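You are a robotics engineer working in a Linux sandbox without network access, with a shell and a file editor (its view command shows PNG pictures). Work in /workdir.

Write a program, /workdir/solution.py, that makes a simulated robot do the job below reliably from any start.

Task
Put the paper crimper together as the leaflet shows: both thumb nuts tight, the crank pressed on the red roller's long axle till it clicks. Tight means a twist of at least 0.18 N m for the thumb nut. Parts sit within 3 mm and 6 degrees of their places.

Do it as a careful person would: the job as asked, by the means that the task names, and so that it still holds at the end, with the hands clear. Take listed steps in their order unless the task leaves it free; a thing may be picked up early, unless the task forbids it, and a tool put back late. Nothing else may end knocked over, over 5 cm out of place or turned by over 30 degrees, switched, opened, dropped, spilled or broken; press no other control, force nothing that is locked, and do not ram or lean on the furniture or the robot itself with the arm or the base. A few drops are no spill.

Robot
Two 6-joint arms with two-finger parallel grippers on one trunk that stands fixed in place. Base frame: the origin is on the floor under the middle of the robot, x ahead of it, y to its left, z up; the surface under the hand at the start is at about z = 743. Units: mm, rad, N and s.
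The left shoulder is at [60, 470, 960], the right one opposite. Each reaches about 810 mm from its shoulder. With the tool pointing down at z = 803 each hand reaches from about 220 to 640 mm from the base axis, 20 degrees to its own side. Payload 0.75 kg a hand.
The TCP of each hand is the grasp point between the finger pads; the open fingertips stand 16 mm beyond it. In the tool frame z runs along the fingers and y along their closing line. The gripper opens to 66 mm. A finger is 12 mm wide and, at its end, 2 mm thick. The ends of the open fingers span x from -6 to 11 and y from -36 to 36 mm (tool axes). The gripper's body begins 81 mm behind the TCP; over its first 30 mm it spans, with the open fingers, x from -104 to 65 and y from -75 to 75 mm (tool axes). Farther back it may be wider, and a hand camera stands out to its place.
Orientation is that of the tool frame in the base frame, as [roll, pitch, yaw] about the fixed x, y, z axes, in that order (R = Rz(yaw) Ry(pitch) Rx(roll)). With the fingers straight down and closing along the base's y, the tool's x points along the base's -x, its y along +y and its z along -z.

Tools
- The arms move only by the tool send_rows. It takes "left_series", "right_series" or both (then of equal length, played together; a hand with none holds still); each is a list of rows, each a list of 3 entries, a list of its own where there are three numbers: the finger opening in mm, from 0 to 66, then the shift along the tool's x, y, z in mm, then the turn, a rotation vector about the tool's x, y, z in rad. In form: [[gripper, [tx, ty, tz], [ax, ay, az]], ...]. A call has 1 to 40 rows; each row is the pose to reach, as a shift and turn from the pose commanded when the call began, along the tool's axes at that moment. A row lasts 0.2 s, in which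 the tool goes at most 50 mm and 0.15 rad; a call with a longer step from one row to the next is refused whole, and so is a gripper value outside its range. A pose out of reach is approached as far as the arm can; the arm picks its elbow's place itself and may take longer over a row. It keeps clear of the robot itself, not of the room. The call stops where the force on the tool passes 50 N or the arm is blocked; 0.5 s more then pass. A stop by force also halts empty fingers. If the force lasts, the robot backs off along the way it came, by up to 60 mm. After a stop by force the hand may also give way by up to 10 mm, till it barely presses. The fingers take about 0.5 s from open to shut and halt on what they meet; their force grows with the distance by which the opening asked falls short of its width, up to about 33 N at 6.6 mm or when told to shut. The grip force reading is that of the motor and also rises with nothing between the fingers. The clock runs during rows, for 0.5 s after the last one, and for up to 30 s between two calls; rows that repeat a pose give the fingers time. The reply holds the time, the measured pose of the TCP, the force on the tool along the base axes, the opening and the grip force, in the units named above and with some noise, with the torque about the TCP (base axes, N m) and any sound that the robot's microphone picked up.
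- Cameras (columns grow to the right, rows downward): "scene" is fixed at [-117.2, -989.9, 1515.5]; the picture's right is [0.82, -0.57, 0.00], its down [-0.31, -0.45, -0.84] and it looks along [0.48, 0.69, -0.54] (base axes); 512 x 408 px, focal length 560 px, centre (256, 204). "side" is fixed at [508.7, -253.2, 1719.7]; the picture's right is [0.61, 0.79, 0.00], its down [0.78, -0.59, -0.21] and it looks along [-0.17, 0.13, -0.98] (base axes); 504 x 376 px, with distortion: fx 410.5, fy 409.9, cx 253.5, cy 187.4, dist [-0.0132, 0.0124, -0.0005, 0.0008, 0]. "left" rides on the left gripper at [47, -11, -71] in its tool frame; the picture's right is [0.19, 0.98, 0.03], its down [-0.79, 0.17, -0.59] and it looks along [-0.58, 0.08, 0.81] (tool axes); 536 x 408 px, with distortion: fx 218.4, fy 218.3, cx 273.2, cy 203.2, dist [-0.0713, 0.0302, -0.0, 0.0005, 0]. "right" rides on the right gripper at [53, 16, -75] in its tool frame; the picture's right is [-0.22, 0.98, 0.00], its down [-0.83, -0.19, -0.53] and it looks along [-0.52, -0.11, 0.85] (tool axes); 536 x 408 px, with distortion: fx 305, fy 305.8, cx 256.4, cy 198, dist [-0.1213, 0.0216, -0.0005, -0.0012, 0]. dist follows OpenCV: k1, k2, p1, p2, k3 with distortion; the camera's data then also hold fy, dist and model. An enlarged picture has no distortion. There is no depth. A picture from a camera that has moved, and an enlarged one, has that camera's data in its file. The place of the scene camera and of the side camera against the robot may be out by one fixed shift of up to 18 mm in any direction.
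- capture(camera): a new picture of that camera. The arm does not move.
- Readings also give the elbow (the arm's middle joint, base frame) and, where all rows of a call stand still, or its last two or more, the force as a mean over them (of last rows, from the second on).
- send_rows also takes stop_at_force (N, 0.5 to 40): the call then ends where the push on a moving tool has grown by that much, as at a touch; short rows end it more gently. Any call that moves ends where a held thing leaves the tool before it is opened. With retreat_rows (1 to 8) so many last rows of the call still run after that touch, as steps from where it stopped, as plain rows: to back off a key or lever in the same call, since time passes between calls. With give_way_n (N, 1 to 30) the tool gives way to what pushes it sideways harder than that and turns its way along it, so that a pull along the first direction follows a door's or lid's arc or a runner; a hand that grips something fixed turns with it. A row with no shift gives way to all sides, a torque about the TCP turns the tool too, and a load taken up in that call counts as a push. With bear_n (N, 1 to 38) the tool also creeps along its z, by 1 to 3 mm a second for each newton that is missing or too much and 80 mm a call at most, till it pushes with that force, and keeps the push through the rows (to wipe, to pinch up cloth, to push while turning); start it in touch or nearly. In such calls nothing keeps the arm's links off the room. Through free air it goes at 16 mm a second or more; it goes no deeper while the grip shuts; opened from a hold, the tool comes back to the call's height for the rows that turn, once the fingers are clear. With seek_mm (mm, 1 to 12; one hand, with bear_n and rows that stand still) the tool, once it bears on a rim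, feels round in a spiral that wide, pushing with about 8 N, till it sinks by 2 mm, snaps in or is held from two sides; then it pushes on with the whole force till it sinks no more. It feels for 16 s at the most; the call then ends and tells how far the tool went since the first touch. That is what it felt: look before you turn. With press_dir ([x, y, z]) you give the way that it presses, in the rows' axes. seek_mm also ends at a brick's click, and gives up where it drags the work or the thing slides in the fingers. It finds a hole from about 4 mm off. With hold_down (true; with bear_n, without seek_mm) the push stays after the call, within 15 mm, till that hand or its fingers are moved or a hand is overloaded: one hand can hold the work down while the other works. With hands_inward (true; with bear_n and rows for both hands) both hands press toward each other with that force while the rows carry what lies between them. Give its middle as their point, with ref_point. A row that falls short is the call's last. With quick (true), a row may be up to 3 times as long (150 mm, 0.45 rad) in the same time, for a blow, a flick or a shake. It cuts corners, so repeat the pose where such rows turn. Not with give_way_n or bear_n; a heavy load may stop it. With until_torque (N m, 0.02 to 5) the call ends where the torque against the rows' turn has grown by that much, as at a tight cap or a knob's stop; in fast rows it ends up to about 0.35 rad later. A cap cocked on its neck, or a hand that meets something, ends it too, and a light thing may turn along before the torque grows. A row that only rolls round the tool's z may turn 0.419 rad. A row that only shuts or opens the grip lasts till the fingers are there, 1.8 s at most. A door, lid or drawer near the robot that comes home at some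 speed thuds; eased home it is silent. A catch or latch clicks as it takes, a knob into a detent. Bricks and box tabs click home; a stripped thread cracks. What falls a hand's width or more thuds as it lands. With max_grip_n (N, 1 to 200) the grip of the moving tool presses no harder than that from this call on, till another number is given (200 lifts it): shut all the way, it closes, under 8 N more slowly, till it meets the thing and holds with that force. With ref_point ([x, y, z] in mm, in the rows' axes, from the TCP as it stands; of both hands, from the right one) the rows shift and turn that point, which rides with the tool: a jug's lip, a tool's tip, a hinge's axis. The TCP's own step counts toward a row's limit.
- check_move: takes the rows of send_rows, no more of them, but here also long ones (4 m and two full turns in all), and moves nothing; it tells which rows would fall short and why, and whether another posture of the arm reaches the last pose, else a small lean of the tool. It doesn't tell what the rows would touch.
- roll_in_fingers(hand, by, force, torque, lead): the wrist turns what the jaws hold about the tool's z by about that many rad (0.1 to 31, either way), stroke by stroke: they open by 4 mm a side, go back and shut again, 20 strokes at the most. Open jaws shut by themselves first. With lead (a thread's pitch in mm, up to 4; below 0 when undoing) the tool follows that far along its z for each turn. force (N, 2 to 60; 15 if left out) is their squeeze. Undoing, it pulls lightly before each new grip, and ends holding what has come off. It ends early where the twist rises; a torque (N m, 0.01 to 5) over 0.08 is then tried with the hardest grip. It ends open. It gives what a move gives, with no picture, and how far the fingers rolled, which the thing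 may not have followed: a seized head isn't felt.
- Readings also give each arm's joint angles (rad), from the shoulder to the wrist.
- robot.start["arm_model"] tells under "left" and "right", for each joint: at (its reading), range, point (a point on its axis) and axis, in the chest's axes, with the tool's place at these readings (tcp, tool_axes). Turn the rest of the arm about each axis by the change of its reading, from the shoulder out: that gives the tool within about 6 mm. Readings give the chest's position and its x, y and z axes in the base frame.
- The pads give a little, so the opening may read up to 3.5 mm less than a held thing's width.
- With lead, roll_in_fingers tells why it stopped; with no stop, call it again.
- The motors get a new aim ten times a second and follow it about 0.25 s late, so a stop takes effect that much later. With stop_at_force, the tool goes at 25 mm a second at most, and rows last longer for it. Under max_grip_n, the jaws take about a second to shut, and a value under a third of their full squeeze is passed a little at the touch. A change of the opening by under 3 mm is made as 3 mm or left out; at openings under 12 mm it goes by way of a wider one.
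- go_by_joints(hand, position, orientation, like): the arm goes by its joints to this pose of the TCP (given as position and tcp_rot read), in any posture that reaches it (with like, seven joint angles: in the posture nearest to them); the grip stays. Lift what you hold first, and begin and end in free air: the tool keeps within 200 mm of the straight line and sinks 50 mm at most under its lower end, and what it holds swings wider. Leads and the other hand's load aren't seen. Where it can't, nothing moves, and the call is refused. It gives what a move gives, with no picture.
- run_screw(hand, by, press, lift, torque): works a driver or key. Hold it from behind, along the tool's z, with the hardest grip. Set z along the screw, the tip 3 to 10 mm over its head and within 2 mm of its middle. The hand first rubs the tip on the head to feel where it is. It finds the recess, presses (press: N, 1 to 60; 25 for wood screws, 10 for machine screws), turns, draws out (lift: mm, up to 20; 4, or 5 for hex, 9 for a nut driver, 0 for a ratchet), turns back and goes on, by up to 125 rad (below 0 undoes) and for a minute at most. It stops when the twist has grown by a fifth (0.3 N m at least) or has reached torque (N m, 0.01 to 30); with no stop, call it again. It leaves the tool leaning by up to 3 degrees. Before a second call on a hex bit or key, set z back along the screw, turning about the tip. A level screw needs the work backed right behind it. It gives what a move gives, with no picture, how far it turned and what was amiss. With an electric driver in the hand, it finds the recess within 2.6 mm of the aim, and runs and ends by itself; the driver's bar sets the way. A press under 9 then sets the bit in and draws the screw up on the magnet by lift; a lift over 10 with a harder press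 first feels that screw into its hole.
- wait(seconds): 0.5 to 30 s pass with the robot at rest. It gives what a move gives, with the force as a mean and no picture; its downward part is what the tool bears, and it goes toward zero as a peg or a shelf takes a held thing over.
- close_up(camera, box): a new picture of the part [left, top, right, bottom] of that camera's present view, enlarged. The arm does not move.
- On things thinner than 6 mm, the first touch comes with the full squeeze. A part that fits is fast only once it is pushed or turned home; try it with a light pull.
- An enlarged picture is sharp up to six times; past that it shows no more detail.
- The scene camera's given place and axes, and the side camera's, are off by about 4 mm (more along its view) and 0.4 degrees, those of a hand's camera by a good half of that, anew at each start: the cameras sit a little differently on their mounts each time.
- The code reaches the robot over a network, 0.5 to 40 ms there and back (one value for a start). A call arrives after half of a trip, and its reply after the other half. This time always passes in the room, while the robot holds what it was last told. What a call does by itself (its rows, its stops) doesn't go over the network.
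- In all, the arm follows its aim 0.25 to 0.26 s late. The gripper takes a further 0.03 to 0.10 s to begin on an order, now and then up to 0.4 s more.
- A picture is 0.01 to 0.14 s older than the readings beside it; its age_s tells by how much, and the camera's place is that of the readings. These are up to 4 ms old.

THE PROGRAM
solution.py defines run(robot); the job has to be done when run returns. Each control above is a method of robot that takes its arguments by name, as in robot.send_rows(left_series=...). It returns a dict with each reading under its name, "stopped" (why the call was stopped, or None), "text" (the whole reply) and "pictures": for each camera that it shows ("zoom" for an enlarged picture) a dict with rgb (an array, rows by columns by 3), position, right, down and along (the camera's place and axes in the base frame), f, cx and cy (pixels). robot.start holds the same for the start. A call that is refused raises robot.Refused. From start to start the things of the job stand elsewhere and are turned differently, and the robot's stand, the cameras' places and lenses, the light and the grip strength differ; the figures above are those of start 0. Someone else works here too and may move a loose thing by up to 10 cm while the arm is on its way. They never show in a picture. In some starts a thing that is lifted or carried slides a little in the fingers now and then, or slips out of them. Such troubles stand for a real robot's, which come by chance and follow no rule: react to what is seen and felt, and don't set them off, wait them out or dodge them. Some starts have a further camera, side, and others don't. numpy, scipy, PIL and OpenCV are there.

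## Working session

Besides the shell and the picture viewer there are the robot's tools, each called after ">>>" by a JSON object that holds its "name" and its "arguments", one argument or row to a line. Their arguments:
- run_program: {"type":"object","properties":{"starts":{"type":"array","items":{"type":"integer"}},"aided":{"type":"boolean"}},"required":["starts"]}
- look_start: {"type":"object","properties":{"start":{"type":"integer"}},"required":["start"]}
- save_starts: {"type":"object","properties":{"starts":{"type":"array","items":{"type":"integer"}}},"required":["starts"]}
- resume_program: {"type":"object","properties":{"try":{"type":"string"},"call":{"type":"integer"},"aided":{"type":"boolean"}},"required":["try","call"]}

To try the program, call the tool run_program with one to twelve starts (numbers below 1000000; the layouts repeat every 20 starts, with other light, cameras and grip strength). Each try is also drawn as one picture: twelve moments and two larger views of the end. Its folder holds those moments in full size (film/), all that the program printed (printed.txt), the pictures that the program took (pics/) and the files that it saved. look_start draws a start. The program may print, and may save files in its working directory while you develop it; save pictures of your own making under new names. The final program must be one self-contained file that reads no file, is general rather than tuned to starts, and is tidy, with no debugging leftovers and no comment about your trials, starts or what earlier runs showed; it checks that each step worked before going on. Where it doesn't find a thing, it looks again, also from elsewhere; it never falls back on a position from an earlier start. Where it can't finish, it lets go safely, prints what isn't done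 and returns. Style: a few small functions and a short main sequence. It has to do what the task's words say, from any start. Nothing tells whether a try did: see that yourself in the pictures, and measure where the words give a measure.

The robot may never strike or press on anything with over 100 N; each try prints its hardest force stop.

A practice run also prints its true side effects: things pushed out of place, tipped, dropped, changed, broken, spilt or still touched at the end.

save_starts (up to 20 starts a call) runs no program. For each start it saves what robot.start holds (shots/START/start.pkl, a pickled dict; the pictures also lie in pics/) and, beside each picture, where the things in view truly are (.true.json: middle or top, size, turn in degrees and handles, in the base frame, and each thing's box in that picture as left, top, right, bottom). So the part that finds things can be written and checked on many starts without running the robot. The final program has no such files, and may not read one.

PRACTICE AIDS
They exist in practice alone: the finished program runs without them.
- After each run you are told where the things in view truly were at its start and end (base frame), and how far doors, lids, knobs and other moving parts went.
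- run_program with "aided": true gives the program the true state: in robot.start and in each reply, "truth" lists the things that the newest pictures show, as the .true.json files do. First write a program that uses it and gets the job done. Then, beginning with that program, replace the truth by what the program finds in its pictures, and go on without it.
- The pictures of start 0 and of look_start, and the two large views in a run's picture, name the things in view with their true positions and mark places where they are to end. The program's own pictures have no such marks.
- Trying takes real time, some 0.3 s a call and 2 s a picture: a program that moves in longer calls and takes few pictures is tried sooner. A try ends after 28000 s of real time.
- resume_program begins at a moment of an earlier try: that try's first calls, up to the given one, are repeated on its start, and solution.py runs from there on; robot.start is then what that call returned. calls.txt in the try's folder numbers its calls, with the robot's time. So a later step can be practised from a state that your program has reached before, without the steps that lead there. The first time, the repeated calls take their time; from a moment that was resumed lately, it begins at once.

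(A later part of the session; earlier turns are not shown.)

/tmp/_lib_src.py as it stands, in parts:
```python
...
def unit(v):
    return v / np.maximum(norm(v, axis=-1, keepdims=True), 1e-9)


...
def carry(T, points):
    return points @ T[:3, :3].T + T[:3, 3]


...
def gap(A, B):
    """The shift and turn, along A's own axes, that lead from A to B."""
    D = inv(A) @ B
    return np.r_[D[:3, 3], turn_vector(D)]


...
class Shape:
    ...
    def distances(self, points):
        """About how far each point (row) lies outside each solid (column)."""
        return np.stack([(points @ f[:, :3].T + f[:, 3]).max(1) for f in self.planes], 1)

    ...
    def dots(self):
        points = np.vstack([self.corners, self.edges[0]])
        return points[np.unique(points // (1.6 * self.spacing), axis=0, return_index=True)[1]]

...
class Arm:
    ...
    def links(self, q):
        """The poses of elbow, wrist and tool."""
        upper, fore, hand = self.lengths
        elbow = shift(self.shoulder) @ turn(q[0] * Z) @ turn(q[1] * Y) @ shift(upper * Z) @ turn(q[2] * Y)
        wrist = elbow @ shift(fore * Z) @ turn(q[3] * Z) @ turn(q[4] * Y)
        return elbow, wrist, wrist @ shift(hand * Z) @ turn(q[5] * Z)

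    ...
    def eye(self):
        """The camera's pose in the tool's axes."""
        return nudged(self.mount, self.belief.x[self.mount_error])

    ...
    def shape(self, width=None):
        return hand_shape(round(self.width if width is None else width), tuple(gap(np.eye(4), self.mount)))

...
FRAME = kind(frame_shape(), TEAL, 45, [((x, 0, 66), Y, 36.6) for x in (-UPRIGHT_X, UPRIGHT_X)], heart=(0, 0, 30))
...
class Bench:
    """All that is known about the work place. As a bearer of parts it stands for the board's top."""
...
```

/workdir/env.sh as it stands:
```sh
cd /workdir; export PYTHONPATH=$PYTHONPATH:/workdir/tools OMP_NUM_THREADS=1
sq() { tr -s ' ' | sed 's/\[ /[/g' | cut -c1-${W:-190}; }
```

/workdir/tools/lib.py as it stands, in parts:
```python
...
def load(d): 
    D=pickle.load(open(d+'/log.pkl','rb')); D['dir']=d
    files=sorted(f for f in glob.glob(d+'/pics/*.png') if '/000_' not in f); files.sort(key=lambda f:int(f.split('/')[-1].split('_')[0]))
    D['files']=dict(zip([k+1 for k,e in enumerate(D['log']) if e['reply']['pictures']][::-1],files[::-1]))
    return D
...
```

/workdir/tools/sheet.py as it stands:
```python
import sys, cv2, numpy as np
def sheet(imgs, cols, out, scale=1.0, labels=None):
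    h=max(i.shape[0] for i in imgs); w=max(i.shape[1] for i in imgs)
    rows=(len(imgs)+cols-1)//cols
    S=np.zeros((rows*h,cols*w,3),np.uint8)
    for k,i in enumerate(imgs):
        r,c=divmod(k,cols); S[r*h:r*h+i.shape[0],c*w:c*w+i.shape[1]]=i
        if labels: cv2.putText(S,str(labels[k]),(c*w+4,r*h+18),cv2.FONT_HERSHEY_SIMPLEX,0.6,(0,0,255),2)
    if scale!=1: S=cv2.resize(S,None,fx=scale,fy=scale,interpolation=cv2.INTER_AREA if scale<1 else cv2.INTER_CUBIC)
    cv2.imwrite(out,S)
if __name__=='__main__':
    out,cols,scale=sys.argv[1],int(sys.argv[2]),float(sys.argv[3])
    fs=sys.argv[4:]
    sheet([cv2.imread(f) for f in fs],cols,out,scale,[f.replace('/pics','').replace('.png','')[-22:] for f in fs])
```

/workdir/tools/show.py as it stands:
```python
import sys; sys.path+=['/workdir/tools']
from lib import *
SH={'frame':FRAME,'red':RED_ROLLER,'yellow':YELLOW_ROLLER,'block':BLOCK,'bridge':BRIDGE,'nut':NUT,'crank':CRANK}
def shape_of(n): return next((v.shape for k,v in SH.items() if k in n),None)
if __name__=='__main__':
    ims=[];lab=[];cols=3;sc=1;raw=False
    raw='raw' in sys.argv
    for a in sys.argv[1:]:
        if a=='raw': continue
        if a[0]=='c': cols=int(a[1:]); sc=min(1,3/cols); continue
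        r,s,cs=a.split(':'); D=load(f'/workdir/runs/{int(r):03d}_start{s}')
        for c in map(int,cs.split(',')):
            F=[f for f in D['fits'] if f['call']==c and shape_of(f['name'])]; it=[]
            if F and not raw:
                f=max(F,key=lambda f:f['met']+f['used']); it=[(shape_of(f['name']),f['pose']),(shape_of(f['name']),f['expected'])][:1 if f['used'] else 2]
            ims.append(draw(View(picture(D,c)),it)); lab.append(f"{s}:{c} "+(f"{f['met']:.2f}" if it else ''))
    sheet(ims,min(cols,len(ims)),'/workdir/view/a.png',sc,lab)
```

```bash
. /workdir/env.sh; cat tools/shapecal.py exp/t12.py; cat > exp/t14.py <<'E'
from lib import *
def jac(a,q):
    T=a.links(q)[-1]; J=np.array([gap(T,a.links(q+1e-4*e)[-1])/1e-4 for e in np.eye(6)]).T
    return np.vstack([T[:3,:3]@J[:3]/1000,T[:3,:3]@J[3:]])
for ds in(['013_start47','014_start47'],['011_start67']):
  for name in('left','right'):
    L=[];Tq=[]
    for d in ds:
        D=load('runs/'+d)
        if 'arm_model' in D['start']:
            class Rb: start=D['start']
            for n in('left','right'): Rb.start['pictures'][n]['rgb']=np.zeros((408,536,3))
            b=Bench(Rb)
        a=getattr(b,name); last=None
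        for e in D['log']:
            m=e.get('move')
            if e['call']!='close_up' and e['call']!='wait' and (not m or e['reply']['stopped']): last=None; continue
            if m and m['arm']==name:
                r=e['reply']; t=-jac(a,m['q']).T@np.r_[r[name+'_force'],r[name+'_moment']]; l=m['aims'][-1]-m['q']
                if last and norm(last[2]-m['q'])<.15: L.append(l-last[0]); Tq.append(t-last[1])
                last=l,t,m['q']
    L,Tq=np.array(L),np.array(Tq); print(name,len(L),'K',(Tq*Tq).sum(0)/(L*Tq).sum(0),(L*Tq).sum(0)/(L*L).sum(0),'rms',Tq.std(0))
print(a.lengths)
E
python exp/t14.py; python tools/show.py 16:47:2,4,6,8,10,18
```

```text
from lib import *
from scipy.spatial import cKDTree
nohide=lambda P: np.zeros(len(P),bool)
def calibrate(make,par,items,rounds=4,sig=1.0,free=None,width0=3,verbose=True):
    """items: dict(view,T,expected,spread,hidden)"""
    names=free or list(par); par=dict(par); p0=dict(par)
    for it in range(rounds):
        M=make(par); Ms=[make({**par,n:par[n]+.05}) for n in names]
        A=np.eye(len(names))/sig**2; b=np.array([p0[n]-par[n] for n in names])/sig**2; mets=[];rms=[]
        for a in items:
            v=a['view']; hid=a.get('hidden',nohide)
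            f=fit(v,M,a['T'],a['expected'],a['spread'],hid,width0 if it==0 else 3); a['T']=T=f.pose; a['met']=f.met; mets.append(f.met)
            if f.met<0.35: continue
            e=contour(v,M,T,hid,1500); w=max(1.0,.25*np.median(e.gain))*(2.5 if it==0 else 1.5 if it==1 else 1)
            edge_candidates(v,M,T,e,w)
            pull=e.scores*np.exp(-.5*(e.offsets/w)**2); sup=pull.sum(1)/(pull.sum(1)+.1); r=(pull*e.offsets).sum(1)/(pull.sum(1)+1e-9)
            a['edge']=(e,r,sup)
            S=np.zeros((len(r),len(names)))
            for k,Mk in enumerate(Ms):
                g=contour(v,Mk,T,nohide,5000); px=np.median(e.gain)
                _,idx=cKDTree(np.c_[g.at,g.normal*px*20]).query(np.c_[e.at,e.normal*px*20],k=3)
                d=((g.at[idx]-e.at[:,None])*g.normal[idx]).sum(2); d=d[np.arange(len(d)),np.abs(d).argmin(1)]
                S[:,k]=np.where(np.abs(d)<.12*e.gain,d,0)/.05
            W=sup*min(1,60/(sup.sum()+1))/w**2; J=e.jacobian; pr=inv(a['spread'])
            Hpp=J.T@(J*W[:,None])+pr; Hps=J.T@(S*W[:,None]); gp=J.T@(W*r)-pr@gap(a['expected'],T)
            A+=S.T@(S*W[:,None])-Hps.T@np.linalg.solve(Hpp,Hps); b+=S.T@(W*r)-Hps.T@np.linalg.solve(Hpp,gp)
            rms.append(np.sqrt((sup*(r/e.gain)**2).sum()/sup.sum()))
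        d=np.linalg.solve(A,b)
        for n,x in zip(names,d): par[n]+=x
        if verbose: print(it,'met',np.percentile(mets,[10,50,90]),'rms mm',round(np.median(rms),3))
    sd=np.sqrt(np.diag(inv(A)))
    print(' '.join(f'{n}={par[n]:.2f}±{s:.2f}' for n,s in zip(names,sd)))
    return par
SH={'frame':FRAME,'red':RED_ROLLER,'yellow':YELLOW_ROLLER,'block':BLOCK,'bridge':BRIDGE,'nut':NUT,'crank':CRANK}
def shape_of(n): return hand_shape(n,(50,0,-200,0,0,0)) if not isinstance(n,str) else next((v.shape for k,v in SH.items() if k in n),None)
def hider(bodies):
    def hidden(points):
        found=np.zeros(len(points),bool)
        for n,T in bodies:
            shape=shape_of(n); eye,ends=T[:3,3],carry(T,points); near=norm(np.cross(unit(ends-eye),eye),axis=1)<shape.radius+2
            if near.any(): found[near]|=(abs(shape.entries(eye,ends[near],1.0)-0.55)<0.45).any(1)
        return found
    return hidden
def items_of(word,pat,most=60,minmet=.55,maxd=1e9,minshown=.5):
    R=[]
    for d in sorted(glob.glob(pat)):
        D=load(d); R+=[(D,f) for f in D['fits'] if word in f['name'] and f['used'] and f['met']>minmet and f['shown']>minshown and f['pose'][2,3]<maxd]
    R=[R[k] for k in np.unique(np.linspace(0,len(R)-1,most).astype(int))]
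    return [dict(view=View(picture(D,f['call'])),T=f['pose'],expected=f['pose'],spread=doubt(5,.05),hidden=hider(f['bodies']),k=D['dir'][5:]+':'+str(f['call'])) for D,f in R]
import sys,json; sys.path+=['tools']
from shapecal import *
S={}
for f in glob.glob('runs/00[5689]*/log.pkl'):
    T=pickle.load(open(f,'rb'))['start']['truth']; s=[t for t in T if 'board' in t['name']][0]['size'][0]/840
    for t in T:
        if 'size' in t: S.setdefault(t['name'],[]).append(np.array(t['size'])/s)
for k,v in S.items(): print(k,len(v),np.mean(v,0),np.std(v,0))
def roller(p,paint): return Shape([lathe(paint,0,((-p['L'],p['r0']),(-p['L1'],p['R']),(p['L1'],p['R']),(p['L'],p['r0']))),lathe(STEEL,0,((-p['C'],p['rc']),(p['C'],p['rc'])),sides=16),lathe(STEEL,0,((-p['A'],p['ra']),(p.get('B',p['A']),p['ra'])),sides=16)])
ims=[]
for w,paint,ex in(('yellow',YELLOW,{}),('red',RED,dict(B=94))):
    par=dict(L=55,L1=54,R=14.9,r0=13.5,C=58,rc=7,ra=3.6,A=74.5,**ex); it=items_of(w,'runs/00[89]*')
    it+=[dict(view=View(a['pic']),T=T,expected=T,spread=doubt(5,.03)) for m,T,a,Xm in pickle.load(open(f'/tmp/fit_{w}.pkl','rb')) if m>.66][:25]
    p=calibrate(lambda p:roller(p,paint),par,it,5,1.5,[k for k in par if k!='A'])
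    ims+=[draw(a['view'],[(roller(p,paint),a['T'])]) for a in it[3:14:4]]
sheet(ims,3,'view/a.png')Traceback (most recent call last):
  File "/workdir/exp/t14.py", line 12, in <module>
    for n in('left','right'): Rb.start['pictures'][n]['rgb']=np.zeros((408,536,3))
                              ~~~~~~~~~~~~~~~~~~~~^^^
KeyError: 'left'
```

View /workdir/view/a.png

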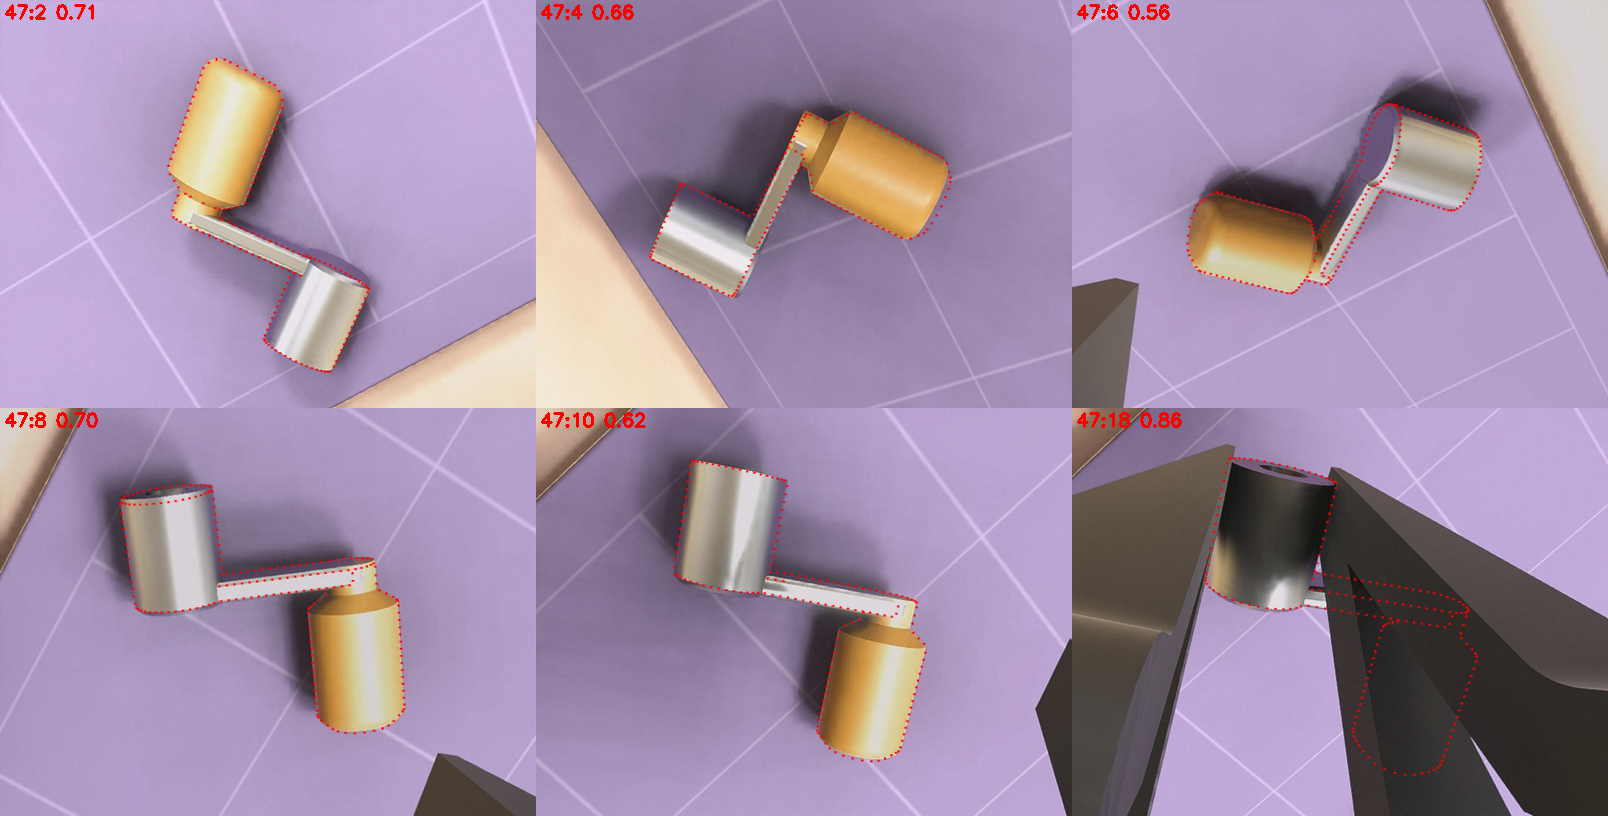

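```bash
. /workdir/env.sh; sed -i "s/if 'arm_model' in D\['start'\]:/if 'left' in D['start']['pictures']:/; s/\['011_start67'\])/['011_start67'],['010_start46'],['010_start52'])/" exp/t14.py; python exp/t14.py | sq
```

```text
left 55 K [174.79 1106.84 454.07 198.56 3580.24 25.28] [64.6 15.45 198.65 10.7 28.64 1.93] rms [0.55 1.52 2.22 0.19 1.63 0.05]
right 106 K [1428.82 799.94 598.22 455.47 3375.91 10.65] [16.13 31.07 85.66 7.65 15.5 6.7 ] rms [0.43 1.32 1.8 0.23 1.19 0.09]
left 68 K [-6297.9 -862.43 482.46 -1126.88 7454.48 -135.01] [-14.55 -56.93 167.46 -37.4 9.58 -1.9 ] rms [0.44 1.11 1.54 0.15 0.96 0.03]
right 68 K [2699.06 526.32 263.91 958.66 -1686.76 48.31] [15.66 46.49 169.51 28.09 -19.92 7.55] rms [0.3 0.67 0.93 0.12 0.45 0.03]
left 65 K [-2838.91 -353.9 19392.47 -6947.2 683.89 180.9 ] [-23.66 -94.14 0.82 -8.03 39.95 1.88] rms [0.35 1.03 1.7 0.13 1.36 0.03]
right 66 K [1430.86 -4369.95 476.36 -1064.35 837.47 78.63] [34.87 -5.96 134.4 -32.64 38.21 3.07] rms [0.31 0.54 0.88 0.13 0.49 0.02]
left 64 K [1532.06 -291.59 408.98 1156.94 -963.71 43.79] [33.38 -128.97 109.37 31.05 -118.7 9.32] rms [0.37 1.05 1.75 0.14 1.4 0.03]
right 66 K [1952.84 2685.1 523.69 -2365.1 794.3 57.66] [26.01 11.09 81.06 -17.08 26.6 8.57] rms [0.31 0.52 0.82 0.14 0.45 0.03]
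[305.86 299.99 199.74]
```

```bash
. /workdir/env.sh; cat > exp/t15.py <<'E'
from lib import *
np.set_printoptions(precision=1)
def jac(a,q):
    T=a.links(q)[-1]; J=np.array([gap(T,a.links(q+1e-4*e)[-1])/1e-4 for e in np.eye(6)]).T
    return np.vstack([T[:3,:3]@J[:3]/1000,T[:3,:3]@J[3:]])
D=load('runs/013_start47')
class Rb: start=D['start']
for n in('left','right'): Rb.start['pictures'][n]['rgb']=np.zeros((408,536,3))
b=Bench(Rb)
def show(d,name,cs):
    D=load('runs/'+d); a=getattr(b,name); z=None
    for c in cs:
        e=D['log'][c-1]; m=e['move']; r=e['reply']; v=np.r_[(m['aims'][-1]-m['q'])*1e3,r[name+'_force'],r[name+'_moment']]
        if z is None: z=v; print(d,m['q']); continue
        v=v-z; print(c,'lead',v[:6].round(),'F',v[6:9],'M',v[9:],'tau',-jac(a,m['q'])[:3].T@v[6:9])
show('014_start47','left',range(96,105)); show('013_start47','left',(36,39,41)); show('013_start47','right',(234,235,236)); show('013_start47','right',(198,199,200)); show('013_start47','left',(105,106))
E
python exp/t15.py | sq
```

```text
014_start47 [-0.7 1. 1. -0.4 1.1 -1.9]
97 lead [-0. 1. -4. 1. 4. 2.] F [-0.1 0.9 1.1] M [-0.1 0.1 -0. ] tau [-0.3 0.5 0.1 -0.1 -0.1 -0. ]
98 lead [-7. -1. 0. -2. -2. 3.] F [-1.6 2.9 1.6] M [-0.1 0. 0. ] tau [-0.4 0.4 -0.5 -0.2 -0.6 0. ]
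99 lead [-14. -1. -2. -3. -5. 4.] F [-2. 5.8 2.3] M [-0.1 0.1 -0. ] tau [-1.3 0.5 -1. -0.5 -1. 0. ]
100 lead [-19. -4. 2. -6. -10. -2.] F [-2.1 7.1 2.9] M [0. 0. -0.1] tau [-1.7 0.7 -1.1 -0.6 -1.1 0. ]
101 lead [-26. -0. -4. -6. -7. -6.] F [-0.4 6.6 3.5] M [0.2 0.3 -0.2] tau [-2.3 1.3 -0.4 -0.7 -0.8 -0. ]
102 lead [-31. -3. -1. -7. -7. -3.] F [-1. 6.7 1.6] M [-0. 0.1 -0.1] tau [-2.1 0.1 -1.1 -0.7 -0.9 0. ]
103 lead [-24. -3. -2. -7. -2. -2.] F [0. 4.6 0.9] M [-0.1 0. -0.1] tau [-1.7 0.1 -0.7 -0.6 -0.5 -0. ]
104 lead [-31. -2. -4. -9. -5. -4.] F [-0.6 8. 1. ] M [-0.1 0.1 -0.1] tau [-2.7 -0.3 -1.4 -1. -1. -0. ]
013_start47 [-0.6 1.2 0.6 -0.2 1.3 1. ]Traceback (most recent call last):
  File "/workdir/exp/t15.py", line 16, in <module>
    show('014_start47','left',range(96,105)); show('013_start47','left',(36,39,41)); show('013_start47','right',(234,235,236)); show('013_start47','right',(198,199,200)); show('013_start47','left',(105,106))
                                              ~~~~^^^^^^^^^^^^^^^^^^^^^^^^^^^^^^^^^
  File "/workdir/exp/t15.py", line 13, in show
    e=D['log'][c-1]; m=e['move']; r=e['reply']; v=np.r_[(m['aims'][-1]-m['q'])*1e3,r[name+'_force'],r[name+'_moment']]
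                       ~^^^^^^^^
KeyError: 'move'
```

```bash
. /workdir/env.sh; cat > exp/t16.py <<'E'
from lib import *
for d,c in(('013_start47',74),('009_start47',72),('013_start47',108),('009_start46',None),('009_start52',None)):
    D=load('runs/'+d)
    class Rb: start=D['start']
    for n in('left','right'): Rb.start['pictures'][n]['rgb']=np.zeros((408,536,3))
    b=Bench(Rb)
    if c is None:
        l=[l for l in open('runs/'+d+'/log.txt') if ' seen ' in l][0]; c=int(l[1:l.index(']')]); print(l.strip())
    f=[f for f in D['fits'] if f['call']==c][0]; w,H=[x for x in f['bodies'] if not isinstance(x[0],str)][0]
    T=inv(f['pose'])@inv(H); hs=b.left.shape(w)
    print(d,f['name'],'tool in frame',T[:3,3],'z',unit(T[:3,2]),'x',unit(T[:3,0]))
    P=carry(inv(T),FRAME.shape.dots); dd=hs.distances(P); print(dd.min(0),FRAME.shape.dots[dd.min(1).argmin()])
E
python exp/t16.py | sq; python tools/show.py 13:47:74,77,108
```

```text
013_start47 frame tool in frame [11.2 -0.5 77.49] z [-0.26 -0.01 -0.96] x [0.96 -0.01 -0.26]
[11.33 -0.32 10.87 53.33 33.87 10.16] [15.66 -18.8 64.5 ]
009_start47 frame tool in frame [13.41 -1.14 77.52] z [-0.26 0.01 -0.96] x [0.96 -0. -0.26]
[9.32 -0.68 11.68 51.32 34.68 11.65] [19.14 -18.8 64.5 ]
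013_start47 frame tool in frame [-0.81 2.56 97.82] z [-0.26 -0.21 -0.94] x [0.97 -0.05 -0.25]
[25.28 15.63 25.65 69.49 48.58 15.57] [68.8 12.65 133.7 ]
[72] seen [-5.21 0.89 10.07 0.08 1.59 -0.13]
009_start46 frame tool in frame [8.58 0.88 75.64] z [-0.27 -0.02 -0.96] x [0.96 -0.01 -0.27]
[14.02 0.1 8.09 55.14 30.08 13.61] [15.66 -18.8 64.5 ]
[66] seen [-1.76 0.34 0.96 9.47 -1.68 0.81]
009_start52 frame tool in frame [-2.73 7.53 73.32] z [-0.12 -0.36 -0.92] x [0.99 -0.05 -0.11]
[34.2 5.24 29.41 56.22 34.18 11.8 ] [5.22 -18.8 64.5 ]
```

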